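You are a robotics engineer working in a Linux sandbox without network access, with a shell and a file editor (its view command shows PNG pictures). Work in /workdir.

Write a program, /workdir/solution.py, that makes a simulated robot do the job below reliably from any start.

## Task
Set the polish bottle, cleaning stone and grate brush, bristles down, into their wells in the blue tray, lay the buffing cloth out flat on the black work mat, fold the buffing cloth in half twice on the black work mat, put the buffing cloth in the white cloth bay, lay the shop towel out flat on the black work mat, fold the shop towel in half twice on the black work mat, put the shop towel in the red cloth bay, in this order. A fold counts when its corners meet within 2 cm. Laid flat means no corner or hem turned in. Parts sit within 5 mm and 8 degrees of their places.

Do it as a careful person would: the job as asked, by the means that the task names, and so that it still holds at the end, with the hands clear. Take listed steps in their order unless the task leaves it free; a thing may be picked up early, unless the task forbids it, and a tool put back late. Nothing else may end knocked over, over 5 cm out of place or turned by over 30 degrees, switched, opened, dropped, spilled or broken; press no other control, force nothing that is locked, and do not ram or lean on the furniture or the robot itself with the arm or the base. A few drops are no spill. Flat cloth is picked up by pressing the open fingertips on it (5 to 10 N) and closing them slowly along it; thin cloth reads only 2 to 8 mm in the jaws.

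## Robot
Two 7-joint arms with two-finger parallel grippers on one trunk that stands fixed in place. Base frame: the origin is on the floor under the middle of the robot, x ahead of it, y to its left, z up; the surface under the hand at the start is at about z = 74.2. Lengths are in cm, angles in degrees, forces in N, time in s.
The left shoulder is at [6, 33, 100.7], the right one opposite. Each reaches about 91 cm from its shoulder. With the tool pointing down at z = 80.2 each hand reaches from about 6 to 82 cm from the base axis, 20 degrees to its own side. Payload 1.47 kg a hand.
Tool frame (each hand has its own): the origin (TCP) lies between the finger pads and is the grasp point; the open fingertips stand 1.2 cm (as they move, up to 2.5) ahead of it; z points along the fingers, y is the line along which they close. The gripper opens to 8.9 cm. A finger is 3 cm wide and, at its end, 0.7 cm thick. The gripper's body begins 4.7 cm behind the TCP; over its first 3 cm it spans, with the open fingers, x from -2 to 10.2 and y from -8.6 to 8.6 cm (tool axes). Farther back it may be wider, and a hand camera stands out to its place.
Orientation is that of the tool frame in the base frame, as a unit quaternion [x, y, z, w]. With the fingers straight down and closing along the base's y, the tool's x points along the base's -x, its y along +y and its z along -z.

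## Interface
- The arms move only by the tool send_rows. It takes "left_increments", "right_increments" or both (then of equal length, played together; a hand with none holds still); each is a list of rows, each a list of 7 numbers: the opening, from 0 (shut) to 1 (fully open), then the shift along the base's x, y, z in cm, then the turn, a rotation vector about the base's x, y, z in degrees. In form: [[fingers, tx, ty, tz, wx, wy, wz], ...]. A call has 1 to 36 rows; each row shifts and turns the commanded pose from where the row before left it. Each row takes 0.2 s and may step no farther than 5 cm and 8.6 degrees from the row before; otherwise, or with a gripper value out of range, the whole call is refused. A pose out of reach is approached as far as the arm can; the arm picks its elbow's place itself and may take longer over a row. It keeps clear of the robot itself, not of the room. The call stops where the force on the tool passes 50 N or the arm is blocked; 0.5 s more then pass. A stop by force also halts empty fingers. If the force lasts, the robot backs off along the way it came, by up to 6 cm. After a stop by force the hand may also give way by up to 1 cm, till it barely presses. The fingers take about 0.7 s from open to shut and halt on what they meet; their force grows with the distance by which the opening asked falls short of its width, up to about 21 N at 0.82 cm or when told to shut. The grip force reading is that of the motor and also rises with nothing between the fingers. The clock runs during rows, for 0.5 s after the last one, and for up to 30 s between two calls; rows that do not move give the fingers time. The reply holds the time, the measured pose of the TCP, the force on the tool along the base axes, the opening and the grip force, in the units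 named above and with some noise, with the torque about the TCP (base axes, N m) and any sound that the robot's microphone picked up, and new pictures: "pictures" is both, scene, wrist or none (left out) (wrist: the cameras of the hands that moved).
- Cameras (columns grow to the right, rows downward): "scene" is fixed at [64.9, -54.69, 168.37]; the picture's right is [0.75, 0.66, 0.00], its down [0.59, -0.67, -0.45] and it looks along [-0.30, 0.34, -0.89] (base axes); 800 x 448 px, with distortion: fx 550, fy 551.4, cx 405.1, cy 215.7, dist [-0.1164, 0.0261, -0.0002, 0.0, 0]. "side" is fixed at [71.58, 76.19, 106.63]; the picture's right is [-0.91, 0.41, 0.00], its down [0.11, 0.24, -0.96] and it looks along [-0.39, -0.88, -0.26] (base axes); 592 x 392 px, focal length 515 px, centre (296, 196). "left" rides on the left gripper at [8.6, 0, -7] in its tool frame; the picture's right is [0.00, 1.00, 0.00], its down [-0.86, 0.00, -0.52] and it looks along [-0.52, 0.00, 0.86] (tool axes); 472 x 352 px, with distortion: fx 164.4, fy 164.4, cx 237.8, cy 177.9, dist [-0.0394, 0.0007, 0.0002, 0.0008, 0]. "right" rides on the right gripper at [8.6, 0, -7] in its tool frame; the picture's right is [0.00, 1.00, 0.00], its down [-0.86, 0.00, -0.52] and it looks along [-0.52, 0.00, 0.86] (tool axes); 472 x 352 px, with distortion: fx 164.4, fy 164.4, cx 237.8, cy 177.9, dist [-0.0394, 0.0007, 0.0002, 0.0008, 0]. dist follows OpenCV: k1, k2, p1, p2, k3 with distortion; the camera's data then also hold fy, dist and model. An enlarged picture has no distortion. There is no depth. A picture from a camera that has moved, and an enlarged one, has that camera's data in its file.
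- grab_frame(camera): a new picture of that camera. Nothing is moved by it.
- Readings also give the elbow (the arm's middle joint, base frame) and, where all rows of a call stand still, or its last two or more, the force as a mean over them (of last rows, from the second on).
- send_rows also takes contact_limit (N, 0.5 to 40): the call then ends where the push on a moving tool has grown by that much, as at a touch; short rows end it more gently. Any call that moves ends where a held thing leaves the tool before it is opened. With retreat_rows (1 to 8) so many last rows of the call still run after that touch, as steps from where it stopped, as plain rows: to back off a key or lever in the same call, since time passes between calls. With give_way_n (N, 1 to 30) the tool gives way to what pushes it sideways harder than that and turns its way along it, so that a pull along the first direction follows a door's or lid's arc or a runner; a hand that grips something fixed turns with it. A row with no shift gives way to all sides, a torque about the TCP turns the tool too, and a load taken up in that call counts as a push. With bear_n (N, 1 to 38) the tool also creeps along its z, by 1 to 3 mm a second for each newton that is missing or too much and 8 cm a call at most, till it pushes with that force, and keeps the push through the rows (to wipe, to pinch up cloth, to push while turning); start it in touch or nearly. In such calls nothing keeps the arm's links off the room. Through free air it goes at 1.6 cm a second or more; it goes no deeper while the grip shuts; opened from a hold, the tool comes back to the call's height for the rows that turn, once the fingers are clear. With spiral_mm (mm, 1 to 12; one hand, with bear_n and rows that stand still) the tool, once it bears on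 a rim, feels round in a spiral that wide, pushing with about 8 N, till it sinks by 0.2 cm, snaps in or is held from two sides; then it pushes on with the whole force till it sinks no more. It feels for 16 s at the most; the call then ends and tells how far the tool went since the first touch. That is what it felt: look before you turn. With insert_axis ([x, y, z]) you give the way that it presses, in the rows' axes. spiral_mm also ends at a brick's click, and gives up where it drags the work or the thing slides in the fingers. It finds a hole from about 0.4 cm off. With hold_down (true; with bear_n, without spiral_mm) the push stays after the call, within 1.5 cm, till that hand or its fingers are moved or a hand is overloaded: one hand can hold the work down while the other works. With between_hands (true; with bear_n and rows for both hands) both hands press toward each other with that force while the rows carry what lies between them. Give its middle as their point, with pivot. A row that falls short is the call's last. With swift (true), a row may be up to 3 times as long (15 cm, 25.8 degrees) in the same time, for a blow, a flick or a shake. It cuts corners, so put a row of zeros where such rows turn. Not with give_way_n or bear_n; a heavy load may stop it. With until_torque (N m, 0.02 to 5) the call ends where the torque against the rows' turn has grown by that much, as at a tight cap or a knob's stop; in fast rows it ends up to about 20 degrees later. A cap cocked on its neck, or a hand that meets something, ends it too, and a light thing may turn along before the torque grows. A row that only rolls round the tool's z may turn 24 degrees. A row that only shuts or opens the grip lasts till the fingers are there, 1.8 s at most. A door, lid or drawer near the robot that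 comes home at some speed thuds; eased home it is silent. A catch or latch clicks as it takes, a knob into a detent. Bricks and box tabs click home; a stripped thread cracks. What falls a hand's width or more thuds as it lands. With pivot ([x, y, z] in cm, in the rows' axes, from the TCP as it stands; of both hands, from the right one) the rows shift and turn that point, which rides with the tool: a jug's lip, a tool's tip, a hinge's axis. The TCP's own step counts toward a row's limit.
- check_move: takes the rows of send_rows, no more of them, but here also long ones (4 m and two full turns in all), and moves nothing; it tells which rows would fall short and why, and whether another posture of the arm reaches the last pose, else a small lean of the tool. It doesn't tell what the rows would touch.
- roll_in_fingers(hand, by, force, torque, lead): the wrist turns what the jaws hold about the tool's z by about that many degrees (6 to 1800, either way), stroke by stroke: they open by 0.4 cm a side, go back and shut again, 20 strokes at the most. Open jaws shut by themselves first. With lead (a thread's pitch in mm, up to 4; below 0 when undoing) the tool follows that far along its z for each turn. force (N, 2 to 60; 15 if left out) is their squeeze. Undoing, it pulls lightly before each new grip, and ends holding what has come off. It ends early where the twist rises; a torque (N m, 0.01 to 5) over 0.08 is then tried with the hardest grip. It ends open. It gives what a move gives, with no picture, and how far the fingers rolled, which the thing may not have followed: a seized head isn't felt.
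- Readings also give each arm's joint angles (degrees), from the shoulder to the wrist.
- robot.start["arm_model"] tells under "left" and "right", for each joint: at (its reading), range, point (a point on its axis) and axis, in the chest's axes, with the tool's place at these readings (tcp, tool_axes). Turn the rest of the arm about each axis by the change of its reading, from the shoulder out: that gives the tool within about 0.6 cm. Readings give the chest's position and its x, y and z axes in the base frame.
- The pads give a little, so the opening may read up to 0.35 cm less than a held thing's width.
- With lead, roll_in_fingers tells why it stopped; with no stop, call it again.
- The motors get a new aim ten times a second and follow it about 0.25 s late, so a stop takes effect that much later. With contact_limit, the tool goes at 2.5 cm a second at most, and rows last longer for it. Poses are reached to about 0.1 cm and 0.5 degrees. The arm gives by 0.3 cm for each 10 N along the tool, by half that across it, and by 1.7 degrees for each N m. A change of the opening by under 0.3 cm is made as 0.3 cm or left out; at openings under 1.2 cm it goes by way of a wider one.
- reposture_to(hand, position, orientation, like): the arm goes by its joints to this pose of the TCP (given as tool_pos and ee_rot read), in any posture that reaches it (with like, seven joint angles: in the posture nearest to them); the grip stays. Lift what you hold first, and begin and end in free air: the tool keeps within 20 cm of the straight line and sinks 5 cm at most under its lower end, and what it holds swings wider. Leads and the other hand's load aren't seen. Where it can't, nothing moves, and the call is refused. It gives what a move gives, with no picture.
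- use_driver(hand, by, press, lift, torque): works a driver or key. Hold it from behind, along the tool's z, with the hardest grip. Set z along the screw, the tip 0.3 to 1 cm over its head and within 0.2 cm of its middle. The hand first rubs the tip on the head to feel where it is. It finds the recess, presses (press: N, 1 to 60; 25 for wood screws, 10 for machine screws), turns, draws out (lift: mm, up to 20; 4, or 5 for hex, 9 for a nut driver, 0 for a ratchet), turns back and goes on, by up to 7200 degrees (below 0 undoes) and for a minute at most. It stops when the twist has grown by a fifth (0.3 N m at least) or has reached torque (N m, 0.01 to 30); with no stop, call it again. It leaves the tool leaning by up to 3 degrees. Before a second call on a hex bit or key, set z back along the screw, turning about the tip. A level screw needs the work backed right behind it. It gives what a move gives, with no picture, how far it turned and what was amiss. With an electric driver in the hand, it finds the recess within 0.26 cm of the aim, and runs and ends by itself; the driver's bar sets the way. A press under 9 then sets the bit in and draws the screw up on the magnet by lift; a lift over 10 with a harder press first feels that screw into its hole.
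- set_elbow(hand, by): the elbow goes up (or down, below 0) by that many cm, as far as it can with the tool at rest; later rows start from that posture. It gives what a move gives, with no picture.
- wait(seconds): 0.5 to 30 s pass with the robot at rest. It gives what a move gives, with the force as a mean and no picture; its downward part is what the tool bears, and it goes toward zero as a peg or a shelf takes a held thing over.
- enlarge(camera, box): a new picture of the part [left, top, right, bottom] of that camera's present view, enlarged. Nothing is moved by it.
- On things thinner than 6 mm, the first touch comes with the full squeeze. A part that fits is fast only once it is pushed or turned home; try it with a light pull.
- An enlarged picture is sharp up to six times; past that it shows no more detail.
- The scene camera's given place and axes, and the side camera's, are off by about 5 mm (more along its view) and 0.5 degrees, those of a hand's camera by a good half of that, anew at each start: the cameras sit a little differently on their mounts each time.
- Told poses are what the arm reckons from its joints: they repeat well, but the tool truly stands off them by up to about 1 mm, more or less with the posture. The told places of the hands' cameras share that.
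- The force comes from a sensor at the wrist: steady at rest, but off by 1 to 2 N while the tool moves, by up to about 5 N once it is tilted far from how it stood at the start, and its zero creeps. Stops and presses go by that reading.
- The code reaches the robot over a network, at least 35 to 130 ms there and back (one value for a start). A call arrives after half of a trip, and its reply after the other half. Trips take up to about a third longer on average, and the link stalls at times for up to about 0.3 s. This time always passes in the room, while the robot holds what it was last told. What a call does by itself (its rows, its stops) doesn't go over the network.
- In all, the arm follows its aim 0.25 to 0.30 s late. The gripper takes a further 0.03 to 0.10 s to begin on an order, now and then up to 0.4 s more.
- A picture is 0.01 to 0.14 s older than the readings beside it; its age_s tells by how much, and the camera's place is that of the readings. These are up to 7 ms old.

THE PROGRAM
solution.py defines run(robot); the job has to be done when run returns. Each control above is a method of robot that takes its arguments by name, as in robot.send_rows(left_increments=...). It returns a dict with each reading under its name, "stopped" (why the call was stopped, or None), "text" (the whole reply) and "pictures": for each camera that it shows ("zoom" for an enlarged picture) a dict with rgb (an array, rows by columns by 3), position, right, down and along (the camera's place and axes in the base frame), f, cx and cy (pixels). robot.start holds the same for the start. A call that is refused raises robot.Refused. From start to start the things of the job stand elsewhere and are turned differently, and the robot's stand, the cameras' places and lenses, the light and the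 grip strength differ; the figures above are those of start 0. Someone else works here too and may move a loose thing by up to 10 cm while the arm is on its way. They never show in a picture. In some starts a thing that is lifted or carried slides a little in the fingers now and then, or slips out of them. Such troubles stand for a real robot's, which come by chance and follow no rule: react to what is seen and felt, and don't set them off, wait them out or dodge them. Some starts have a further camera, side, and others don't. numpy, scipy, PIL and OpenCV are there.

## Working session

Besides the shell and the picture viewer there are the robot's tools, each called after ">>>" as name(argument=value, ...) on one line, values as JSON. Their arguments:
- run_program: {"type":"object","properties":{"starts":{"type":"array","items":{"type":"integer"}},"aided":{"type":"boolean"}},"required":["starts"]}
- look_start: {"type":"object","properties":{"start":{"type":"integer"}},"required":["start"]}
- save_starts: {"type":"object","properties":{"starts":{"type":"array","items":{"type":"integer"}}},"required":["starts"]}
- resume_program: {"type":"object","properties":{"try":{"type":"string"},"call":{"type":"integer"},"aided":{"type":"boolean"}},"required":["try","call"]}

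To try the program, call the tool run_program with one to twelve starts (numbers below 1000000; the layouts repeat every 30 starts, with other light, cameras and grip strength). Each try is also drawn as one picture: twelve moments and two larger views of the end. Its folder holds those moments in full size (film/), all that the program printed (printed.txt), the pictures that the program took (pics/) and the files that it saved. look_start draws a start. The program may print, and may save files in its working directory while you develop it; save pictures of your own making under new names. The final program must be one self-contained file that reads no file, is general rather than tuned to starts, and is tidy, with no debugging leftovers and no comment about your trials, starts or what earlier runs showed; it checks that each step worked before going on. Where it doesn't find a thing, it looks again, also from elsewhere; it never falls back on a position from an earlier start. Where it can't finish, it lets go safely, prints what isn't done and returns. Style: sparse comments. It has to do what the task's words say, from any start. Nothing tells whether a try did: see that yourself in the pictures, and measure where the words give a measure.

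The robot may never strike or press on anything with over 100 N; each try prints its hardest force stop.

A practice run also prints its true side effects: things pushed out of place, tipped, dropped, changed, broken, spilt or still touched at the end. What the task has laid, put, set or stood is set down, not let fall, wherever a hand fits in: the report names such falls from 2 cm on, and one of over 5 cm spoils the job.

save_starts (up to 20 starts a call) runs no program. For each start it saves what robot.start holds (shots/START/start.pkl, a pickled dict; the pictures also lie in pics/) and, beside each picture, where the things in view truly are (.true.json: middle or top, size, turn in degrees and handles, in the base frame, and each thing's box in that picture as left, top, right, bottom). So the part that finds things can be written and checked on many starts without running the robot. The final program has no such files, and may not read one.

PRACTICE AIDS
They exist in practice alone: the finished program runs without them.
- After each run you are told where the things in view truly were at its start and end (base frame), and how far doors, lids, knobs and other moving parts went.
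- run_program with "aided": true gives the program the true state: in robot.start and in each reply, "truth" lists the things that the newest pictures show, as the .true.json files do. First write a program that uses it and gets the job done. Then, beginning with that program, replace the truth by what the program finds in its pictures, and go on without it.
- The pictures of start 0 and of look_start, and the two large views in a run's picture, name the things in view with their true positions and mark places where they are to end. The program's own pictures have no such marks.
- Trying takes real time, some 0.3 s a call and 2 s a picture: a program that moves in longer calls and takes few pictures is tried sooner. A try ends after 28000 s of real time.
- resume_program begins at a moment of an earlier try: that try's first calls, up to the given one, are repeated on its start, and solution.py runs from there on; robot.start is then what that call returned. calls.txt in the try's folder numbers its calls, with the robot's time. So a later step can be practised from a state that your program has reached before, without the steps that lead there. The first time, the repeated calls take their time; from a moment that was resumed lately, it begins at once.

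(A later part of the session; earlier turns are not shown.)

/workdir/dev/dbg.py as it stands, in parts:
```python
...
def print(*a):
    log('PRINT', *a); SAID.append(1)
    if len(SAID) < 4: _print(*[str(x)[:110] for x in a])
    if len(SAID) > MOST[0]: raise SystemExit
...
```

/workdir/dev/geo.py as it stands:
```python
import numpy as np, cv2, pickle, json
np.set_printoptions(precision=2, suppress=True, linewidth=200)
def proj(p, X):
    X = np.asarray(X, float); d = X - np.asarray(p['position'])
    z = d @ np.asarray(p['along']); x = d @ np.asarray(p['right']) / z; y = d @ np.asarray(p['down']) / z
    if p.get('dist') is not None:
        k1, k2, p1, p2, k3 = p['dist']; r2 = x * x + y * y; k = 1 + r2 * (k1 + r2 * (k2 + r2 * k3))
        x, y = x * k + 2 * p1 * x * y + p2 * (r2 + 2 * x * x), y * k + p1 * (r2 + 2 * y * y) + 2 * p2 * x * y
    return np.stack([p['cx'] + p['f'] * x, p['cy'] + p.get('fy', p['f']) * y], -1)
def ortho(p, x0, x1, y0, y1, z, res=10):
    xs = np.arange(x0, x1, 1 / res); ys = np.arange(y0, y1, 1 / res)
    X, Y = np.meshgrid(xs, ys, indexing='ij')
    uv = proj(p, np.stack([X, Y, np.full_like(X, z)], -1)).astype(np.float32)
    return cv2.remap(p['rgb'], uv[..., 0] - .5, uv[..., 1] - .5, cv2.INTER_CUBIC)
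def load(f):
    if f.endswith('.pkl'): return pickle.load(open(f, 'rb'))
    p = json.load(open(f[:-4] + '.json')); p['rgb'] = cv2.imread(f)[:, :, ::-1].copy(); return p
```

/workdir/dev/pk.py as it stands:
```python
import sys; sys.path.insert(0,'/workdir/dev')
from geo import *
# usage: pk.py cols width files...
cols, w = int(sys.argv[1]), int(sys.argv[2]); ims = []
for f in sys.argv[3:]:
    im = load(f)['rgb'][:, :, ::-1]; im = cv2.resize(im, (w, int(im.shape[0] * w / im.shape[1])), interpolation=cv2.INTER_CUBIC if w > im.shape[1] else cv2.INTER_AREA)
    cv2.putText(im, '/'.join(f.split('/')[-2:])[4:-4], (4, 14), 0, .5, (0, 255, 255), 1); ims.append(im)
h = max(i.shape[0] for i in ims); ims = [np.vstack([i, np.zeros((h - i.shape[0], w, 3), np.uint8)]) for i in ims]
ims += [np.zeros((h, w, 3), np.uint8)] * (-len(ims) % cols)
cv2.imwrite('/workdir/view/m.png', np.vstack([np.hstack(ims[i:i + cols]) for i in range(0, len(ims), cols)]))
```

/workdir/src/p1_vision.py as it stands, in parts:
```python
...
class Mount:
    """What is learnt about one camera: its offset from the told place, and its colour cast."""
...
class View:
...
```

```bash
cd /workdir; cat dev/mk.sh dev/r8.py dev/dbg.py; cat dev/tb.py; cat dev/states.py
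```

```text
cd /workdir; cat src/p[0-8]*.py dev/dbg.py "$@" > solution.py; python3 -m py_compile solution.py; rm -rf __pycache__
trace(Folder, 'crimp', 'true_up', 'square_up', 'withdraw', 'iron', 'scoop', 'settle', 'lift_packet')
STAGE = ['']
J = lambda a: str(np.round(a, 1).tolist()).replace(' ', '')
def line4(cloth):
    c = true(cloth); D = np.linalg.norm(c[:, None] - c, axis=-1); H = np.linalg.norm((c[:, None] - c)[..., :2], axis=-1)
    return f'c0 {J(c[0])} rel {J(c[1:] - c[0])} max {D.max():.1f} xy {H.max():.1f}'
def SEEN(b, what, *a):
    c = true(b.cloth)[:, :2]
    if what == 'corners':
        ends, bottom, ways, gap, shift = a
        log('RESULT   corners', f'gap {gap:.1f} shift {J(shift)} err c0 {J(ways @ (bottom - c[0]))}', *[f'c{k + 1} {J(e - ways @ (c[k + 1] - bottom))}' for k, e in enumerate(ends)])
    else: log('RESULT  ', what, *[x if isinstance(x, str) else J(x) for x in a])
def HOOK(b, what, *a):
    if what == 'close': log('CLOSE2', b.cloth.tint, STAGE[0], a[0], CALLS[0], a[1].round(2).tolist(), a[2].round(3).tolist()); return
    if what in ('scooped', 'over'):
        tr(b); log('RESULT', b.cloth.tint, what, '#%d' % CALLS[0], line4(b.cloth))
        if what == 'over' and PEEK: peek(b, b.place('right') - 7 * UP, 11, 'scene')
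        return
    if what in ('loose', 'drawn', 'closed') and PEEK:
        tr(b); log('RESULT', b.cloth.tint, what, '#%d' % CALLS[0], line4(b.cloth), b.force('right'))
    if what in ('loose', 'drawn'): return
    if what == 'right': zoom(b, 'right', (170, 130, 302, 230))
    log('RESULT   hook', what, 'op', b.opening('right'), b.opening('left'), 'gf', b.now['right_gripper_force'])
def STEP(b, what, s):
    cloth = b.cloth; STAGE[0] = what
    if s is None: tr(b)
    c = true(cloth); D = np.linalg.norm(c[:, None] - c, axis=-1)
    if what in ('fold2', 'bay', 'square'): line = line4(cloth)
    elif what == 'fold1': line = f'{J(c[2] - c[1])} {J(c[3] - c[0])} max {max(D[1, 2], D[0, 3]):.1f}'
    else: line = f"open {TRUTH[cloth.name]['lies_open']} top {TRUTH[cloth.name]['top_z']} {J(c)}"
    log('RESULT', cloth.tint, what, '#%d' % CALLS[0], line)
    if s: log('RESULT   seen', f'area {s.area:.0f} sides {s.sides.round(1)} gaps {s.gaps.round(1)} corners {J(s.corners)}'); state(b)
PEEK = False
def run(robot):
    b = Folder(Spy(robot)); BENCH[0] = b; MOST[0] = 7
    v = min(POSES, key=lambda p: norm(vec(p[1]) - vec(robot.start['right_tool_pos'], robot.start['left_tool_pos'])))[0]; TUNE.update(VARIANTS[v % len(VARIANTS)]); log('RESULT variant', VARIANTS[v % len(VARIANTS)]); CLOTHS[1].bite = TUNE['bite']
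    try:
        views = b.survey()
        for part in PARTS: b.stow(part, views)
        b.park('right'); b.calibrate_left(); state(b)
        for cloth in CLOTHS: log('RESULT packed', b.pack(cloth))
        b.back_off()
    except Exception: print(traceback.format_exc()[-100:]); log(traceback.format_exc())
import pickle, time, traceback
np.set_printoptions(precision=2, suppress=True, linewidth=200)
_print = print
LOG = open('log.txt', 'w', buffering=1)
TRUTH = {}
CALLS = [0]
def log(*a): _print(*a, file=LOG)
SAID = []
def print(*a):
    log('PRINT', *a); SAID.append(1)
    if len(SAID) < 4: _print(*[str(x)[:110] for x in a])
    if len(SAID) > MOST[0]: raise SystemExit
MOST = [6]
def short(x):
    if isinstance(x, Pose): return f'<{x.place} {bearing(x.axes[:, 0]):.0f}>'
    if isinstance(x, (list, tuple)): return '(' + ' '.join(short(v) for v in x[:5]) + ')'
    if isinstance(x, dict): return '{' + ' '.join(f'{k}:{short(v)}' for k, v in x.items()) + '}'
    if isinstance(x, float): return f'{x:.2f}'
    if isinstance(x, np.ndarray): return str(x).replace('\n', '') if x.size < 13 else f'arr{x.shape}'
    if isinstance(x, Sheet): return f'[area {x.area:.0f} corners {x.corners.round(1).tolist()} sides {x.sides} gaps {x.gaps}]'
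    if isinstance(x, Grip): return f'[{x.edge} yaw {x.yaw:.0f}]'
    if callable(x): return ''
    if hasattr(x, 'name'): return x.name
    if isinstance(x, (View, Model, Grid, Mount)) or hasattr(x, 'robot'): return ''
    return str(x)
class Spy:
    def __init__(s, robot): s._r = robot; s.start = robot.start; s.Refused = robot.Refused; s.last = robot.start; s.note(robot.start)
    def note(s, r):
        if 'left_tool_pos' in r: s.last = r
        for t in r.get('truth') or []: TRUTH[t['name']] = t
    def __getattr__(s, name):
        def f(**k):
            CALLS[0] += 1; r = getattr(s._r, name)(**k); s.note(r)
            if name in ('send_rows', 'set_elbow', 'reposture_to'):
                hs = [h for h in HANDS if h + '_increments' in k or k.get('hand') == h]
                odd = [l[:200] for l in r['text'].split('\n') if any(w in l for w in ('out of reach', 'leant', 'sound', 'heard', 'spiral', 'felt'))]
                log(f'   #{CALLS[0]} t{r["time_s"]}', name[:4], {a: b for a, b in k.items() if 'incr' not in a} or '', *[f'{h[0]} {vec(r[h + "_tool_pos"])} F{r[h + "_ft_force"]} op {r[h + "_opening"]} gf {r[h + "_gripper_force"]} ey {r[h + "_elbow"][1]:.0f} j7 {r[h + "_joint angles"][6]:.0f} J{np.round(r[h + "_joint angles"][:5]).astype(int).tolist()}' for h in hs], (r['stopped'] or '')[15:75], *odd)
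            elif name == 'check_move': log(f'   #{CALLS[0]} check', r['text'][:200].replace('\n', ' '))
            elif name in ('grab_frame', 'enlarge'):
                p = list(r['pictures'].values())[0]; cam = k['camera']
                pickle.dump(dict(p, truth=r.get('truth'), hand=cam, offset=BENCH[0].mounts[cam].offset if cam in HANDS else None, white=BENCH[0].mounts[cam].white if cam in HANDS else None, pose={a: b for a, b in s.last.items() if a not in ('pictures', 'truth', 'arm_model')}), open(f'v{CALLS[0]:03d}.pkl', 'wb'))
                log(f'   #{CALLS[0]} {"look" if name == "grab_frame" else "zoom"} {cam}')
                for t in r.get('truth') or []:
                    if 'own_corners' in t and t['name'] == WATCH[0]:
                        c = np.array(t['own_corners']); D = lambda *p: vec([np.linalg.norm(c[i] - c[j]) for i, j in p]).round(1)
                        line = f"      true {str(c.round(1).tolist()).replace(' ', '')} d {D((0, 1), (1, 2), (2, 3), (3, 0), (0, 2), (1, 3))} open {t['lies_open']} top {t['top_z']}"
                        if line != getattr(s, 'line', 0): log(line)
                        s.line = line
                    elif t['name'] == WATCH[0]: log('      true', t['centre'], 'yaw', t['yaw'], 'tilt', t['tilt'])
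            return r
        return f
BENCH = [None]; WATCH = [None]
def traced(owner, name):
    g = getattr(owner, name) if owner else globals()[name]
    def f(*a, **k):
        if owner:
            BENCH[0] = a[0]
            for x in a[1:2]:
                if hasattr(x, 'name'): WATCH[0] = x.name
            log(name, short(a[1:]))
        out = g(*a, **k)
        if out is not None: log(' ->', name, short(out))
        return out
    setattr(owner, name, f) if owner else globals().__setitem__(name, f)
def trace(owner, *names):
    for n in names:
        if owner is None or hasattr(owner, n): traced(owner, n)
trace(Bench, 'survey', 'calibrate_right', 'candidates', 'approach', 'locate', 'insert', 'is_seated', 'back_off', 'stow', 'rearrange', 'shift', 'refit_tray', 'free_spot', 'calibrate_left')
trace(None, 'fit')
trace(Folder, 'inspect', 'aim', 'pinch', 'tighten', 'fetch', 'spread', 'first_fold', 'second_fold', 'put_away', 'smooth', 'lay_out', 'pack', 'unfold', 'adjust', 'drop_cloth')
def state(b): log('STATE', CALLS[0], repr(dict(tray=(b.tray.place.tolist(), bearing(b.tray.axes[:, 0])), mat=(b.mat.place.tolist(), bearing(b.mat.axes[:, 0])), mounts={h: (m.offset.tolist(), m.white.tolist()) for h, m in b.mounts.items()})))
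def restore(robot, S):
    b = Folder(Spy(robot)); BENCH[0] = b; b.seated = list(PARTS)
    b.tray, b.mat = (Pose(S[k][0], turn(0, 0, S[k][1])) for k in ('tray', 'mat'))
    for h, (o, w) in S['mounts'].items(): b.mounts[h].offset, b.mounts[h].white = vec(o), np.float32(w)
    b.last_seen = b.work_spot(); state(b); return b
def zoom(b, h, box=(100, 60, 372, 260)): b.robot.enlarge(camera=h, box=list(box))
CAMS = {}
def peek(b, X, rad=9, cam='side'):
    if cam not in CAMS: CAMS[cam] = b.robot.grab_frame(camera=cam)['pictures'][cam]
    p = CAMS[cam]; H, W = p['rgb'].shape[:2]
    d = vec(X) - p['position']; z = d @ p['along']; u = p['cx'] + p['f'] * (d @ p['right']) / z; v = p['cy'] + p['f'] * (d @ p['down']) / z; w = p['f'] * rad / z
    b.robot.enlarge(camera=cam, box=[int(max(0, u - w)), int(max(0, v - w * .6)), int(min(W, u + w)), int(min(H, v + w * .6))])
def true(cloth): return np.array(TRUTH[cloth.name]['own_corners'])
def tr(b, tag='', h='right'): log('TAG', tag); b.robot.grab_frame(camera=h)
def pats(b, ways, layers, hover=2.5):
    touch = MAT + finger_reach(0) + .1 * layers - .05
    b.move({h: [dict(z=max(b.place(h)[2], 82), width=0), dict(to=vec(w[0][0][0], 82), yaw=w[0][1], lean=(0, 0))] for h, w in ways.items()})
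    b.move({h: [s for pts, yaw in w for s in [dict(to=vec(pts[0], touch + hover), yaw=yaw, rows=2)] + [dict(to=vec(p, touch + (.35 if k < len(pts) - 1 else 0)), rows=4) for k, p in enumerate(pts)] + [dict(rows=2), dict(z=touch + hover, rows=2)]] + [dict(z=84)] for h, w in ways.items()}, may_empty=True)
def tag(b, cloth, what):
    c = true(cloth); t = TRUTH[cloth.name]; D = lambda *p: vec([np.linalg.norm(c[i] - c[j]) for i, j in p]).round(1)
    log('RESULT', cloth.tint, what, '#%d' % CALLS[0], 'open', t['lies_open'], 'top', t['top_z'], str(c.round(1).tolist()).replace(' ', ''), D((0, 1), (1, 2), (2, 3), (3, 0), (0, 2), (1, 3)))
def rel(b, cloth, what, axis=None):
    tr(b); c = true(cloth); d = c[1:] - c[0]; P = np.linalg.norm(c[:, None] - c, axis=-1).max(); H = np.linalg.norm((c[:, None] - c)[..., :2], axis=-1).max()
    log('RESULT', cloth.tint, what, '#%d' % CALLS[0], 'hand', b.place('right').round(1), 'op', b.opening('right'), 'c0', c[0].round(1), 'rel', str(d.round(1).tolist()).replace(' ', ''), f'max {P:.1f} xy {H:.1f}')
def HOOK(b, what): pass
"""tb.py RUN tint stages: corner offsets from c0 as (hem, open edge) outward, in mm"""
import sys, re, glob, ast, numpy as np
run, tint, stages = sys.argv[1], sys.argv[2], sys.argv[3].split(',')
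for d in sorted(sum((glob.glob(f'/workdir/runs/{r}_*') for r in run.split(',')), []), key=lambda d: (d[:17], int(d.split('start')[1]))):
    out, cur = [d.split('start')[1].rjust(2)], None
    for l in open(d + '/log.txt'):
        w = l.split()
        if l.startswith('RESULT variant') and 'v' in stages: out.append(','.join(str(v) for v in ast.literal_eval(l[15:]).values()))
        if l.startswith('pack ('): cur = 'yellow' if 'buffing' in l else 'green'
        if cur != tint: continue
        if l.startswith('PRINT') and 'P' in stages: out.append('!' + l.split(': ', 1)[-1][:28].strip() + '!')
        if not l.startswith('RESULT'): continue
        if w[1] == 'hook' and w[2] in stages: out.append(f'{w[2][0].upper()}{w[5 if w[2] == "left" else 4]}')
        if w[1] == 'weave' and 'weave' in stages: out.append('w' + re.sub(r'\s+', ' ', l[15:].strip()).replace('score ', '').replace('guess-c', 'g').replace('err ', ''))
        if w[1] == tint and w[2] in stages:
            if w[2] == 'fold1': out.append(f'1:{w[4]}{w[5]}'); continue
            rel = np.array(ast.literal_eval(w[7])); inbay = w[2] in ('bay', 'square', 'over', 'end'); s = 1 if tint == 'green' else -1
            r = np.c_[s * rel[:, 1], s * rel[:, 0], rel[:, 2]] if inbay else np.c_[-rel[:, 0], rel[:, 1], rel[:, 2]]
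            r = np.round(r * 10).astype(int)
            out.append(f'{w[2][:3]}({r[0,0]},{r[0,1]},{r[0,2]}|{r[1,0]},{r[1,1]},{r[1,2]}|{r[2,0]},{r[2,1]}){w[9]}')
    print(' '.join(out))
import re, sys, glob, ast
out = []
for d in sys.argv[1:]:
    for f in sorted(glob.glob(f'/workdir/runs/{d}*/log.txt')):
        at = {}; cloth = 0; flat = None; last = None; stage = ''
        for line in open(f):
            if line.startswith('   #'):
                for h, v in re.findall(r' ([lr]) \[([^]]*)\] F', line): at[h] = [float(x) for x in v.split()]
            if line.startswith(' -> inspect'): last = ast.literal_eval(re.search(r'corners (\[\[.*?\]\])', line).group(1))
            w = line.split()
            if line.startswith('RESULT') and w[1] in ('green', 'yellow'):
                cloth = int(w[1] == 'green'); stage = w[2]
                if stage == 'flat': flat = last
            if line.startswith('STATE') and len(at) == 2:
                S = ast.literal_eval(line.split(' ', 2)[2]); S.update(at=at['l'] + at['r'], cloth=cloth, flat=S.get('flat') or flat, stage=stage, seen=last); out.append(S)
print('STATES =', out)
```

```bash
cd /workdir; ls runs | tail -50; ls runs/104_start6 | head -30; ls runs/104_start6/pics | head -60 | tr '\n' ' '; cat runs/104_start6/printed.txt | head -40
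```

```text
098_start18
098_start2
098_start20
098_start21
098_start5
098_start6
098_start7
099_start0
099_start10
099_start12
099_start16
099_start17
099_start18
099_start19
099_start25
099_start26
099_start3
099_start6
099_start9
100_start18
101_start18
102_start1
102_start11
102_start13
102_start14
102_start15
102_start2
102_start20
102_start21
102_start4
102_start5
102_start7
102_start8
103_start18
104_start0
104_start12
104_start14
104_start17
104_start18
104_start2
104_start25
104_start3
104_start4
104_start6
104_start8
104_start9
105_start18
106_start18
107_start18
108_start18
calls.txt
film
film.png
log.txt
pics
printed.txt
solution.py
v003.pkl
v005.pkl
v007.pkl
v009.pkl
v011.pkl
v013.pkl
v026.pkl
v028.pkl
v029.pkl
v031.pkl
v033.pkl
v035.pkl
v037.pkl
v039.pkl
v041.pkl
v043.pkl
v045.pkl
v047.pkl
v049.pkl
v051.pkl
v053.pkl
v056.pkl
v058.pkl
000_left.json 000_left.png 000_right.json 000_right.png 000_scene.json 000_scene.png 000_side.json 000_side.png 003_right.json 003_right.png 006_right.json 006_right.png 008_right.json 008_right.png 011_right.json 011_right.png 014_right.json 014_right.png 017_right.json 017_right.png 033_right.json 033_right.png 036_right.json 036_right.png 037_right.json 037_right.png 039_right.json 039_right.png 042_right.json 042_right.png 044_right.json 044_right.png 047_right.json 047_right.png 049_right.json 049_right.png 052_right.json 052_right.png 054_right.json 054_right.png 057_right.json 057_right.png 059_right.json 059_right.png 061_right.json 061_right.png 064_right.json 064_right.png 066_right.json 066_right.png 070_right.json 070_right.png 072_right.json 072_right.png 074_right.json 074_right.png 077_right.json 077_right.png 078_right.json 078_right.png polish bottle: stopped in row 16 (right hand): the held thing left the tool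; the commanded pose is now the mea
polish bottle: the polish bottle is not to be found
polish bottle: the polish bottle is not to be found
```

```bash
cd /workdir; cat dev/lib1.py | head -40; sed -n 1,200p runs/104_start6/log.txt | grep -v "^ -> fit" | cut -c1-230 | sed -n 18,100p
```

```text
import numpy as np, cv2, time, pickle, os
from scipy.spatial.transform import Rotation as Rot
np.set_printoptions(precision=2, suppress=True, linewidth=200)
DOWN = np.diag([-1., 1., -1.])
H = ('left', 'right')
SH = {'left': np.array([6, 33.]), 'right': np.array([6, -33.])}
def Rz(a): return Rot.from_euler('z', a, degrees=True).as_matrix()
def ori(yaw, lean=(0, 0)):
    "lean: horizontal vector, direction in which the fingers point, length in degrees"
    return Rot.from_rotvec([lean[1], -lean[0], 0], degrees=True).as_matrix() @ Rz(yaw) @ DOWN
def heading(h, p):
    d = np.array(p[:2]) - SH[h]; return np.degrees(np.arctan2(d[1], d[0]))
def pick_yaw(h, p, yaw, period=180, near=None):
    hd = heading(h, p); lo, hi = (hd + 5, hd + 340) if h == 'left' else (hd - 340, hd - 5)
    c = [yaw + k * period for k in range(-8, 9) if lo <= yaw + k * period <= hi]
    return min(c, key=lambda a: abs(a - (near if near is not None else (lo + hi) / 2)))
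class Bot:
    def __init__(s, robot):
        s.r = robot; s.last = robot.start; s.truth = {}; s.t0 = time.time()
        s.grip = {h: 1. if robot.start[h + '_opening'] > 8.5 else (0. if robot.start[h + '_opening'] < 1 else robot.start[h + '_opening'] / 8.9) for h in H}
        s.take(robot.start); s.n = 0
    def take(s, r):
        if 'left_tool_pos' in r: s.last = r
        for t in r.get('truth', []) or []: s.truth[t['name']] = t
        return r
    def pos(s, h): return np.array(s.last[h + '_tool_pos'], float)
    def R(s, h): return Rot.from_quat(s.last[h + '_ee_rot']).as_matrix()
    def lean(s, h):
        z = s.R(h)[:, 2]; n = np.hypot(z[0], z[1])
        return z[:2] / max(n, 1e-9) * np.degrees(np.arctan2(n, -z[2]))
    def yaw(s, h):
        x = (ori(0, s.lean(h)) @ DOWN).T @ s.R(h)[:, 0]; a = np.degrees(np.arctan2(-x[1], -x[0]))
        j7 = s.last[h + '_joint angles'][6]; hd = heading(h, s.pos(h))
        guess = hd + 177 + j7 if h == 'left' else hd - 165 - j7
        return a + 360 * round((guess - a) / 360)
    def show(s, tag, hs=H):
        r = s.last
        print(tag, 't', r['time_s'], f'real {time.time()-s.t0:.0f}', 'stop', r['stopped'] and r['stopped'][28:60], *[f"| {h[0]} {s.pos(h)} yaw {s.yaw(h):.1f} F {r[h+'_ft_force']} op {r[h+'_opening']} gf {r[h+'_gripper_force']}" for h in hs])
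    def rows(s, **kw):
        n = max(len(kw.get(h + '_increments', [])) for h in H)
candidates (cleaning stone ())
 -> candidates ((0.48 <[ 47.09 -19.33  76.3 ] 81> upright) (0.14 <[ 47.3  -16.69  77.75] -100> end) (0.14 <[ 46.69 -19.72  75.75] 81> side) (0.13 <[54.13  2.91 75.75] -0> side) (0.12 <[ 46.95 -18.82  77.75] -7> end))
candidates (grate brush ())
 -> candidates ((0.66 <[39.1  -3.95 76.1 ] 149> upright) (0.24 <[38.43 -3.86 76.1 ] 149> back) (0.21 <[41.03 -5.09 76.1 ] 149> upright) (0.19 <[44.9  -4.33 81.25] -109> end) (0.17 <[39.22 -3.72 75.65] -31> side))
 -> survey ()
stow (polish bottle ())
locate (polish bottle ())
candidates (polish bottle ())
 -> candidates ((0.39 <[50.89 -1.62 80.15] -4> upright) (0.15 <[ 55.99 -24.3   76.1 ] -94> end) (0.13 <[ 46.7  -24.35  76.1 ] -94> end) (0.13 <[ 26.28 -24.44  76.1 ] -84> end) (0.13 <[ 53.26 -23.86  80.15] 21> upright))
approach (polish bottle <[50.89 -1.62 80.15] -4> upright)
   #12 t27.7 send  r [50.93 -1.56 92.11] F[0.2, -0.5, 0.2] op 8.88 gf 0.0 ey -27 j7 39 J[20, 18, 16, 102, -6] 
   #13 look right
      true [50.9, -1.6, 80.1] yaw -151.0 tilt 0
 -> approach (right <[50.88 -1.57 80.15] -4>)
 -> locate (right <[50.88 -1.57 80.15] -4> upright)
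insert (polish bottle <[50.88 -1.57 80.15] -4>)
   #14 t28.7 send  r [50.86 -1.58 88.84] F[-0.3, -0.2, 0.0] op 6.04 gf 0.0 ey -26 j7 39 J[21, 20, 16, 105, -7] 
   #15 t32.2 send {'contact_limit': 6} r [50.89 -1.6  81.78] F[0.2, -0.1, -0.1] op 6.04 gf 0.0 ey -26 j7 42 J[20, 26, 17, 109, -10] 
   #16 t34.4 send  r [50.92 -1.57 81.77] F[0.6, 0.3, -0.3] op 3.79 gf 26.8 ey -26 j7 41 J[19, 26, 17, 109, -10] 
   #17 t35.6 send  r [50.9  -1.61 86.73] F[0.1, -0.2, -1.3] op 3.79 gf 26.6 ey -26 j7 40 J[18, 22, 18, 107, -8] 
   #18 t39.7 send  r [ 27.87 -24.58  86.82] F[-0.1, 0.1, 1.2] op 2.59 gf 27.4 ey -36 j7 15 J[14, -45, 8, 170, 8] 16 (right hand): the held thing left the tool; the commanded
PRINT polish bottle: stopped in row 16 (right hand): the held thing left the tool; the commanded pose is now the measured one
back_off ()
   #19 t40.7 send {'contact_limit': 3} r [ 27.92 -24.55  86.86] F[0.1, 0.1, 1.2] op 2.59 gf 27.5 ey -36 j7 15 J[14, -45, 8, 170, 8] 1 (right hand): the force on the tool changed by as much as 
   #20 t41.6 send {'contact_limit': 4} r [ 27.92 -24.53  86.86] F[-0.1, 0.1, 1.0] op 2.59 gf 28.1 ey -36 j7 15 J[14, -45, 8, 170, 8] 1 (right hand): the force on the tool changed by as much as 
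   #21 t42.5 send {'contact_limit': 6} r [ 27.96 -24.55  86.89] F[0.4, 0.5, 0.4] op 2.56 gf 28.0 ey -36 j7 14 J[14, -45, 8, 170, 8] 1 (right hand): the force on the tool changed by as much as 
   #22 t44.1 send  r [ 27.92 -24.56  86.85] F[0.1, -0.7, -0.1] op 3.76 gf 0.1 ey -36 j7 15 J[14, -44, 8, 170, 7] 
   #23 t45.1 send  r [ 27.92 -24.57  91.87] F[0.1, 0.0, 0.4] op 3.76 gf 0.0 ey -37 j7 15 J[13, -50, 7, 164, 6] 
   #24 t46.7 send  r [ 27.88 -24.56  95.98] F[-0.2, 0.0, 0.1] op 8.88 gf 0.1 ey -37 j7 15 J[13, -50, 7, 158, 6] 
refit_tray (polish bottle)
   #25 t49.6 send  r [ 44.55 -36.13  96.02] F[-0.4, -0.1, 0.4] op 8.88 gf 0.1 ey -37 j7 -87 J[26, -18, -28, 134, -9] 
   #26 look right
      true [22.0, -18.8, 76.0] yaw 131.0 tilt 92
   #27 t52.5 send  r [ 44.73 -31.11  94.06] F[0.2, -0.3, 0.4] op 8.88 gf 0.1 ey -35 j7 6 J[16, -14, -12, 136, -4] 
   #28 look right
      true [22.0, -18.8, 76.0] yaw 131.0 tilt 92
 -> refit_tray ( )
   #29 look right
      true [22.0, -18.8, 76.0] yaw 131.0 tilt 92
locate (polish bottle ())
candidates (polish bottle ())
 -> candidates ((0.18 <[ 21.15 -33.41  76.1 ] 38> end) (0.16 <[ 21.05 -31.38  76.1 ] -7> end) (0.12 <[ 37.98 -31.94  80.15] -5> upright) (0.11 <[ 56.38 -25.58  76.1 ] 103> end) (0.10 <[ 42.05 -31.69  80.15] 16> upright))
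approach (polish bottle <[ 21.15 -33.41  76.1 ] 38> end)
   #30 t56.4 send  r [ 21.11 -33.38  90.9 ] F[-0.2, -0.2, -0.1] op 8.88 gf 0.0 ey -38 j7 10 J[8, -79, -8, 175, -8] 
   #31 look right
      true [22.0, -18.8, 76.0] yaw 131.0 tilt 92
   #32 t57.6 send  r [ 21.09 -33.38  98.12] F[0.2, -0.2, 0.3] op 8.88 gf 0.1 ey -38 j7 10 J[10, -74, -7, 162, -6] 
   #33 look right
      true [22.0, -18.8, 76.0] yaw 131.0 tilt 92
candidates (polish bottle ())
 -> candidates ((0.13 <[ 28.68 -33.04  80.15] 1> upright) (0.10 <[ 34.48 -40.13  76.1 ] 77> end) (0.09 <[ 24.43 -49.15  76.1 ] -97> end) (0.07 <[ 33.51 -33.01  80.15] -36> upright) (0.07 <[ 34.85 -48.96  76.1 ] -85> end))
   #34 t62.2 send  r [ 47.04 -11.04 103.  ] F[-0.1, -0.2, 0.0] op 8.88 gf 0.1 ey -31 j7 -61 J[41, -2, -13, 109, -1] 
   #35 look right
      true [22.0, -18.8, 76.0] yaw 131.0 tilt 92
   #36 t66.4 send  r [ 47.06 -11.07 102.97] F[-0.3, -0.2, 0.3] op 8.88 gf 0.1 ey -31 j7 78 J[36, -2, -8, 109, 0] 
   #37 look right
      true [22.0, -18.8, 76.0] yaw 131.0 tilt 92
candidates (polish bottle ( ))
 -> candidates ((0.13 <[ 54.46 -39.48  80.15] 8> upright) (0.11 <[ 56.07 -24.3   76.1 ] -78> end) (0.09 <[ 43.58 -39.2   80.15] -8> upright) (0.09 <[ 21.09 -32.58  76.1 ] -2> end) (0.09 <[ 34.71 -28.09  80.15] 4> upright))
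   #38 t70.2 send  r [ 56.73 -11.01 102.99] F[0.1, -0.2, -0.2] op 8.88 gf 0.2 ey -27 j7 21 J[35, 15, -13, 88, 4] 
   #39 look right
      true [22.0, -18.8, 76.0] yaw 131.0 tilt 92
candidates (polish bottle ())
 -> candidates ((0.14 <[ 50.48 -26.22  80.15] 10> upright) (0.13 <[ 59.27 -41.61  80.15] -9> upright) (0.12 <[ 57.04 -24.56  76.1 ] -63> end) (0.11 <[ 48.94 -24.78  76.1 ] -104> end) (0.10 <[ 47.01 -26.09  80.15] 20> upright))
   #40 t73.5 send  r [ 46.89 -33.16  96.02] F[0.1, -0.6, 0.2] op 8.88 gf 0.1 ey -35 j7 4 J[23, -12, -22, 130, -5] 
   #41 look right
      true [22.0, -18.8, 76.0] yaw 131.0 tilt 92
   #42 t76.6 send  r [ 46.98 -33.16  95.99] F[0.2, -0.5, 0.1] op 8.88 gf 0.1 ey -36 j7 -85 J[31, -13, -29, 130, -7] 
   #43 look right
      true [22.0, -18.8, 76.0] yaw 131.0 tilt 92
candidates (polish bottle ( ))
 -> candidates ((0.14 <[ 21.05 -31.93  76.1 ] 1> end) (0.12 <[ 21.   -33.94  76.1 ] 29> end) (0.08 <[ 27.15 -25.21  76.1 ] 93> end) (0.07 <[ 34.74 -29.58  80.15] -3> upright) (0.05 <[ 53.73 -32.68  80.15] -3> upright))
   #44 t80.5 send  r [ 47.11   2.97 103.  ] F[0.5, -0.6, -0.1] op 8.88 gf 0.1 ey -24 j7 -50 J[51, 14, -12, 89, 3] 
   #45 look right
      true [22.0, -18.8, 76.0] yaw 131.0 tilt 92
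candidates (polish bottle ())
 -> candidates ((0.34 <[ 46.67 -22.88  76.1 ] 77> end) (0.17 <[ 45.3  -19.9   80.15] -7> upright) (0.17 <[ 55.97 -23.73  76.1 ] -94> end) (0.13 <[ 53.15 -19.53  80.15] 2> upright) (0.13 <[ 41.37 -19.65  80.15] -2> upright))
approach (polish bottle <[ 46.67 -22.88  76.1 ] 77> end)
   #46 t83.9 send  r [ 46.64 -22.87  91.03] F[0.9, 0.5, 0.0] op 8.88 gf 0.0 ey -34 j7 -65 J[36, -6, -22, 133, -3] 
   #47 look right
      true [22.0, -18.8, 76.0] yaw 131.0 tilt 92
   #48 t85.3 send  r [ 46.64 -22.93  98.03] F[0.0, -0.5, 0.1] op 8.88 gf 0.0 ey -35 j7 -63 J[36, -11, -20, 126, -4] 
   #49 look right
```

```bash
cd /workdir; grep -l "tilt 9[0-9]\|tilt 8[0-9]" runs/*/log.txt | head -30; cat > dev/lb.py <<'F'
"""lying bottle search test"""
import sys, glob, pickle, re, ast
src = ''.join(open(f).read() for f in sorted(glob.glob('/workdir/src/p[0-4]*.py')))
exec(src)
def load(f):
    p = pickle.load(open(f, 'rb')); m = Mount()
    if p.get('offset') is not None: m.offset = p['offset']
    if p.get('white') is not None: m.white = p['white']
    return View(p, m, p['pose'][p['hand'] + '_opening']), {t['name']: t for t in p['truth'] or []}, p
if __name__ == '__main__':
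    for d in sys.argv[1:]:
        for f in sorted(glob.glob(f'/workdir/runs/{d}/v*.pkl')):
            p = pickle.load(open(f, 'rb'))
            T = {t['name']: t for t in p.get('truth') or []}
            b = T.get('polish bottle')
            if b and b['tilt'] > 60: print(f[14:], b['centre'], b['yaw'], b['tilt'], np.round(p['position'], 0), [k for k in T if 'mat' in k])
F
python3 dev/lb.py 104_start6 049_start9 050_start2 050_start9 050_start13 052_start14 098_start21 | head -80
```

```text
runs/049_start9/log.txt
runs/050_start13/log.txt
runs/050_start2/log.txt
runs/050_start9/log.txt
runs/052_start14/log.txt
runs/098_start21/log.txt
runs/104_start6/log.txt
104_start6/v026.pkl [22.0, -18.8, 76.0] 131.0 92 [ 45. -28. 103.] ['black work mat']
104_start6/v028.pkl [22.0, -18.8, 76.0] 131.0 92 [ 53. -31. 101.] ['black work mat']
104_start6/v029.pkl [22.0, -18.8, 76.0] 131.0 92 [ 53. -31. 101.] ['black work mat']
104_start6/v031.pkl [22.0, -18.8, 76.0] 131.0 92 [ 30. -34.  98.] ['black work mat']
104_start6/v033.pkl [22.0, -18.8, 76.0] 131.0 92 [ 30. -34. 105.] ['black work mat']
104_start6/v035.pkl [22.0, -18.8, 76.0] 131.0 92 [ 47.  -2. 110.] ['black work mat']
104_start6/v037.pkl [22.0, -18.8, 76.0] 131.0 92 [ 53. -18. 110.] ['black work mat']
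104_start6/v039.pkl [22.0, -18.8, 76.0] 131.0 92 [ 65. -11. 110.] ['black work mat']
104_start6/v041.pkl [22.0, -18.8, 76.0] 131.0 92 [ 56. -33. 103.] ['black work mat']
104_start6/v043.pkl [22.0, -18.8, 76.0] 131.0 92 [ 47. -24. 103.] ['black work mat']
104_start6/v045.pkl [22.0, -18.8, 76.0] 131.0 92 [ 47.  12. 110.] ['black work mat']
104_start6/v047.pkl [22.0, -18.8, 76.0] 131.0 92 [ 48. -14.  98.] ['black work mat']
104_start6/v049.pkl [22.0, -18.8, 76.0] 131.0 92 [ 48. -14. 105.] ['black work mat']
104_start6/v051.pkl [22.0, -18.8, 76.0] 131.0 92 [ 43. -26.  99.] ['black work mat']
104_start6/v053.pkl [22.0, -18.8, 76.0] 131.0 92 [ 43. -26. 105.] ['black work mat']
104_start6/v056.pkl [22.0, -18.8, 76.0] 131.0 92 [ 26. -17.  98.] ['black work mat']
104_start6/v058.pkl [22.0, -18.8, 76.0] 131.0 92 [ 26. -17. 105.] ['black work mat']
104_start6/v060.pkl [22.0, -18.8, 76.0] 131.0 92 [ 45. -27. 103.] ['black work mat']
104_start6/v062.pkl [22.0, -18.8, 76.0] 131.0 92 [ 53. -31. 101.] ['black work mat']
104_start6/v063.pkl [22.0, -18.8, 76.0] 131.0 92 [ 53. -31. 101.] ['black work mat']
104_start6/v065.pkl [22.0, -18.8, 76.0] 131.0 92 [ 30. -32.  98.] ['black work mat']
104_start6/v067.pkl [22.0, -18.8, 76.0] 131.0 92 [ 29. -32. 105.] ['black work mat']
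104_start6/v069.pkl [22.0, -18.8, 76.0] 131.0 92 [ 47.  -2. 110.] ['black work mat']
104_start6/v071.pkl [22.0, -18.8, 76.0] 131.0 92 [ 52. -18. 110.] ['black work mat']
104_start6/v073.pkl [22.0, -18.8, 76.0] 131.0 92 [ 65. -11. 110.] ['black work mat']
104_start6/v075.pkl [22.0, -18.8, 76.0] 131.0 92 [ 59. -26.  99.] ['black work mat']
104_start6/v077.pkl [22.0, -18.8, 76.0] 131.0 92 [ 59. -26. 105.] ['black work mat']
104_start6/v080.pkl [22.0, -18.8, 76.0] 131.0 92 [ 30. -33.  98.] ['black work mat']
104_start6/v082.pkl [22.0, -18.8, 76.0] 131.0 92 [ 30. -33. 105.] ['black work mat']
104_start6/v084.pkl [22.0, -18.8, 76.0] 131.0 92 [ 56. -33. 103.] ['black work mat']
104_start6/v086.pkl [22.0, -18.8, 76.0] 131.0 92 [ 47. -24. 103.] ['black work mat']
104_start6/v088.pkl [22.0, -18.8, 76.0] 131.0 92 [ 47.  12. 110.] ['black work mat']
104_start6/v090.pkl [22.0, -18.8, 76.0] 131.0 92 [ 48. -14.  98.] ['black work mat']
104_start6/v092.pkl [22.0, -18.8, 76.0] 131.0 92 [ 48. -14. 105.] ['black work mat']
104_start6/v094.pkl [22.0, -18.8, 76.0] 131.0 92 [ 43. -26.  99.] ['black work mat']
104_start6/v096.pkl [22.0, -18.8, 76.0] 131.0 92 [ 43. -26. 105.] ['black work mat']
104_start6/v098.pkl [22.0, -18.8, 76.0] 131.0 92 [ 45. -27. 103.] ['black work mat']
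104_start6/v100.pkl [22.0, -18.8, 76.0] 131.0 92 [ 53. -31. 101.] ['black work mat']
104_start6/v101.pkl [22.0, -18.8, 76.0] 131.0 92 [ 53. -31. 101.] ['black work mat']
104_start6/v103.pkl [22.0, -18.8, 76.0] 131.0 92 [ 30. -33.  98.] ['black work mat']
104_start6/v105.pkl [22.0, -18.8, 76.0] 131.0 92 [ 30. -33. 105.] ['black work mat']
104_start6/v107.pkl [22.0, -18.8, 76.0] 131.0 92 [ 47.  -2. 110.] ['black work mat']
104_start6/v109.pkl [22.0, -18.8, 76.0] 131.0 92 [ 52. -18. 110.] ['black work mat']
104_start6/v111.pkl [22.0, -18.8, 76.0] 131.0 92 [ 65. -11. 110.] ['black work mat']
104_start6/v113.pkl [22.0, -18.8, 76.0] 131.0 92 [ 56. -33. 103.] ['black work mat']
104_start6/v115.pkl [22.0, -18.8, 76.0] 131.0 92 [ 47. -24. 103.] ['black work mat']
104_start6/v117.pkl [22.0, -18.8, 76.0] 131.0 92 [ 47.  11. 110.] ['black work mat']
104_start6/v119.pkl [22.0, -18.8, 76.0] 131.0 92 [ 48. -14.  98.] ['black work mat']
104_start6/v121.pkl [22.0, -18.8, 76.0] 131.0 92 [ 48. -14. 105.] ['black work mat']
104_start6/v123.pkl [22.0, -18.8, 76.0] 131.0 92 [ 43. -26.  99.] ['black work mat']
104_start6/v125.pkl [22.0, -18.8, 76.0] 131.0 92 [ 43. -26. 105.] ['black work mat']
104_start6/v128.pkl [22.0, -18.8, 76.0] 131.0 92 [ 26. -17.  98.] ['black work mat']
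104_start6/v130.pkl [22.0, -18.8, 76.0] 131.0 92 [ 26. -17. 105.] ['black work mat']
104_start6/v132.pkl [22.0, -18.8, 76.0] 131.0 92 [ 45. -27. 103.] ['black work mat']
104_start6/v134.pkl [22.0, -18.8, 76.0] 131.0 92 [ 53. -31. 101.] ['black work mat']
104_start6/v135.pkl [22.0, -18.8, 76.0] 131.0 92 [ 53. -31. 101.] ['black work mat']
104_start6/v137.pkl [22.0, -18.8, 76.0] 131.0 92 [ 30. -35.  98.] ['black work mat']
104_start6/v139.pkl [22.0, -18.8, 76.0] 131.0 92 [ 30. -35. 105.] ['black work mat']
104_start6/v141.pkl [22.0, -18.8, 76.0] 131.0 92 [ 47.  -2. 110.] ['black work mat']
104_start6/v143.pkl [22.0, -18.8, 76.0] 131.0 92 [ 53. -18. 110.] ['black work mat']
104_start6/v145.pkl [22.0, -18.8, 76.0] 131.0 92 [ 65. -11. 110.] ['black work mat']
104_start6/v147.pkl [22.0, -18.8, 76.0] 131.0 92 [ 59. -26.  99.] ['black work mat']
104_start6/v149.pkl [22.0, -18.8, 76.0] 131.0 92 [ 59. -26. 105.] ['black work mat']
104_start6/v151.pkl [22.0, -18.8, 76.0] 131.0 92 [ 30. -32.  98.] ['black work mat']
104_start6/v153.pkl [22.0, -18.8, 76.0] 131.0 92 [ 30. -32. 105.] ['black work mat']
104_start6/v155.pkl [22.0, -18.8, 76.0] 131.0 92 [ 56. -33. 103.] ['black work mat']
104_start6/v157.pkl [22.0, -18.8, 76.0] 131.0 92 [ 47. -24. 103.] ['black work mat']
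104_start6/v159.pkl [22.0, -18.8, 76.0] 131.0 92 [ 29. -31.  98.] ['black work mat']
104_start6/v161.pkl [22.0, -18.8, 76.0] 131.0 92 [ 29. -31. 105.] ['black work mat']
104_start6/v163.pkl [22.0, -18.8, 76.0] 131.0 92 [ 47.  12. 110.] ['black work mat']
104_start6/v165.pkl [22.0, -18.8, 76.0] 131.0 92 [ 48. -14.  98.] ['black work mat']
104_start6/v167.pkl [22.0, -18.8, 76.0] 131.0 92 [ 48. -14. 105.] ['black work mat']
104_start6/v169.pkl [22.0, -18.8, 76.0] 131.0 92 [ 43. -26.  99.] ['black work mat']
104_start6/v171.pkl [22.0, -18.8, 76.0] 131.0 92 [ 43. -26. 105.] ['black work mat']
104_start6/v173.pkl [22.0, -18.8, 76.0] 131.0 92 [ 26. -17.  98.] ['black work mat']
104_start6/v175.pkl [22.0, -18.8, 76.0] 131.0 92 [ 26. -17. 105.] ['black work mat']
104_start6/v177.pkl [22.0, -18.8, 76.0] 131.0 92 [ 45. -28. 103.] ['black work mat']
104_start6/v179.pkl [22.0, -18.8, 76.0] 131.0 92 [ 53. -31. 101.] ['black work mat']
104_start6/v180.pkl [22.0, -18.8, 76.0] 131.0 92 [ 53. -31. 101.] ['black work mat']
104_start6/v182.pkl [22.0, -18.8, 76.0] 131.0 92 [ 30. -34.  98.] ['black work mat']Traceback (most recent call last):
  File "/workdir/dev/lb.py", line 16, in <module>
    if b and b['tilt'] > 60: print(f[14:], b['centre'], b['yaw'], b['tilt'], np.round(p['position'], 0), [k for k in T if 'mat' in k])
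                             ~~~~~^^^^^^^^^^^^^^^^^^^^^^^^^^^^^^^^^^^^^^^^^^^^^^^^^^^^^^^^^^^^^^^^^^^^^^^^^^^^^^^^^^^^^^^^^^^^^^^^^^^^
BrokenPipeError: [Errno 32] Broken pipe
```

```bash
cd /workdir; python3 dev/lb.py 049_start9 050_start2 050_start9 050_start13 052_start14 098_start21 | awk '{k=$1; sub(/\/.*/,"",k); k=k $2 $3; if (c[k]++ < 2) print}' | head -30; python3 dev/pk.py 3 470 runs/104_start6/v0{26,31,33,35,37,58}.pkl
```

```text
050_start2/v021.pkl [44.5, 27.0, 75.9] 49.0 90 [ 46.  26. 103.] ['black work mat']
050_start2/v023.pkl [44.5, 27.0, 75.9] 49.0 90 [46. -2. 99.] ['black work mat']
050_start9/v038.pkl [44.6, 25.3, 76.0] 157.0 91 [ 43. -27. 107.] []
050_start9/v040.pkl [44.6, 25.3, 76.0] 157.0 91 [ 56. -16. 101.] ['black work mat']
050_start9/v069.pkl [37.2, 14.3, 76.1] -63.0 90 [ 43. -27. 107.] []
050_start9/v071.pkl [37.2, 14.3, 76.1] -63.0 90 [ 56. -16. 101.] ['black work mat']
050_start9/v082.pkl [32.4, 9.5, 76.1] 145.0 90 [45. 18. 90.] ['black work mat']
050_start9/v084.pkl [32.4, 9.5, 76.1] 145.0 90 [ 45.  18. 105.] ['black work mat']
050_start13/v022.pkl [21.2, -5.0, 6.4] -105.0 90 [ 39.  11. 103.] ['black work mat']
050_start13/v024.pkl [21.2, -5.0, 6.4] -105.0 90 [ 55.  -3. 111.] ['black work mat']
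052_start14/v166.pkl [42.5, -26.4, 78.1] 105.0 89 [ 55. -23. 103.] ['black work mat']
052_start14/v168.pkl [42.5, -26.4, 78.1] 105.0 89 [ 63. -26. 101.] ['black work mat']
052_start14/v180.pkl [41.8, -29.9, 78.2] 90.0 90 [ 55. -27.  90.] ['black work mat']
052_start14/v220.pkl [40.9, -31.0, 78.0] 79.0 90 [ 55. -22. 103.] ['black work mat']
052_start14/v223.pkl [40.9, -31.0, 78.0] 79.0 90 [ 63. -26. 101.] ['black work mat']
052_start14/v236.pkl [40.9, -32.2, 78.1] 82.0 90 [ 55. -29.  90.] ['black work mat']
052_start14/v276.pkl [40.4, -32.8, 78.0] 84.0 90 [ 55. -24. 103.] ['black work mat']
052_start14/v278.pkl [40.4, -32.8, 78.0] 84.0 90 [ 63. -28. 101.] ['black work mat']
052_start14/v291.pkl [40.4, -33.9, 78.1] 85.0 90 [ 55. -30.  90.] ['black work mat']
052_start14/v331.pkl [39.9, -34.1, 78.0] 85.0 90 [ 55. -25. 103.] ['black work mat']
052_start14/v333.pkl [39.9, -34.1, 78.0] 85.0 90 [ 63. -29. 101.] ['black work mat']
052_start14/v355.pkl [39.8, -34.7, 78.1] 76.0 90 [ 55. -31.  90.] ['black work mat']
052_start14/v395.pkl [38.8, -34.8, 78.1] 76.0 90 [ 55. -26. 103.] ['black work mat']
052_start14/v397.pkl [38.8, -34.8, 78.1] 76.0 90 [ 63. -30. 101.] ['black work mat']
052_start14/v410.pkl [38.7, -34.7, 78.0] 75.0 90 [ 55. -32.  90.] ['black work mat']
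052_start14/v422.pkl [38.4, -34.8, 78.0] 75.0 90 [ 55. -27. 103.] ['black work mat']
052_start14/v424.pkl [38.4, -34.8, 78.0] 75.0 90 [ 63. -31. 101.] ['black work mat']
```

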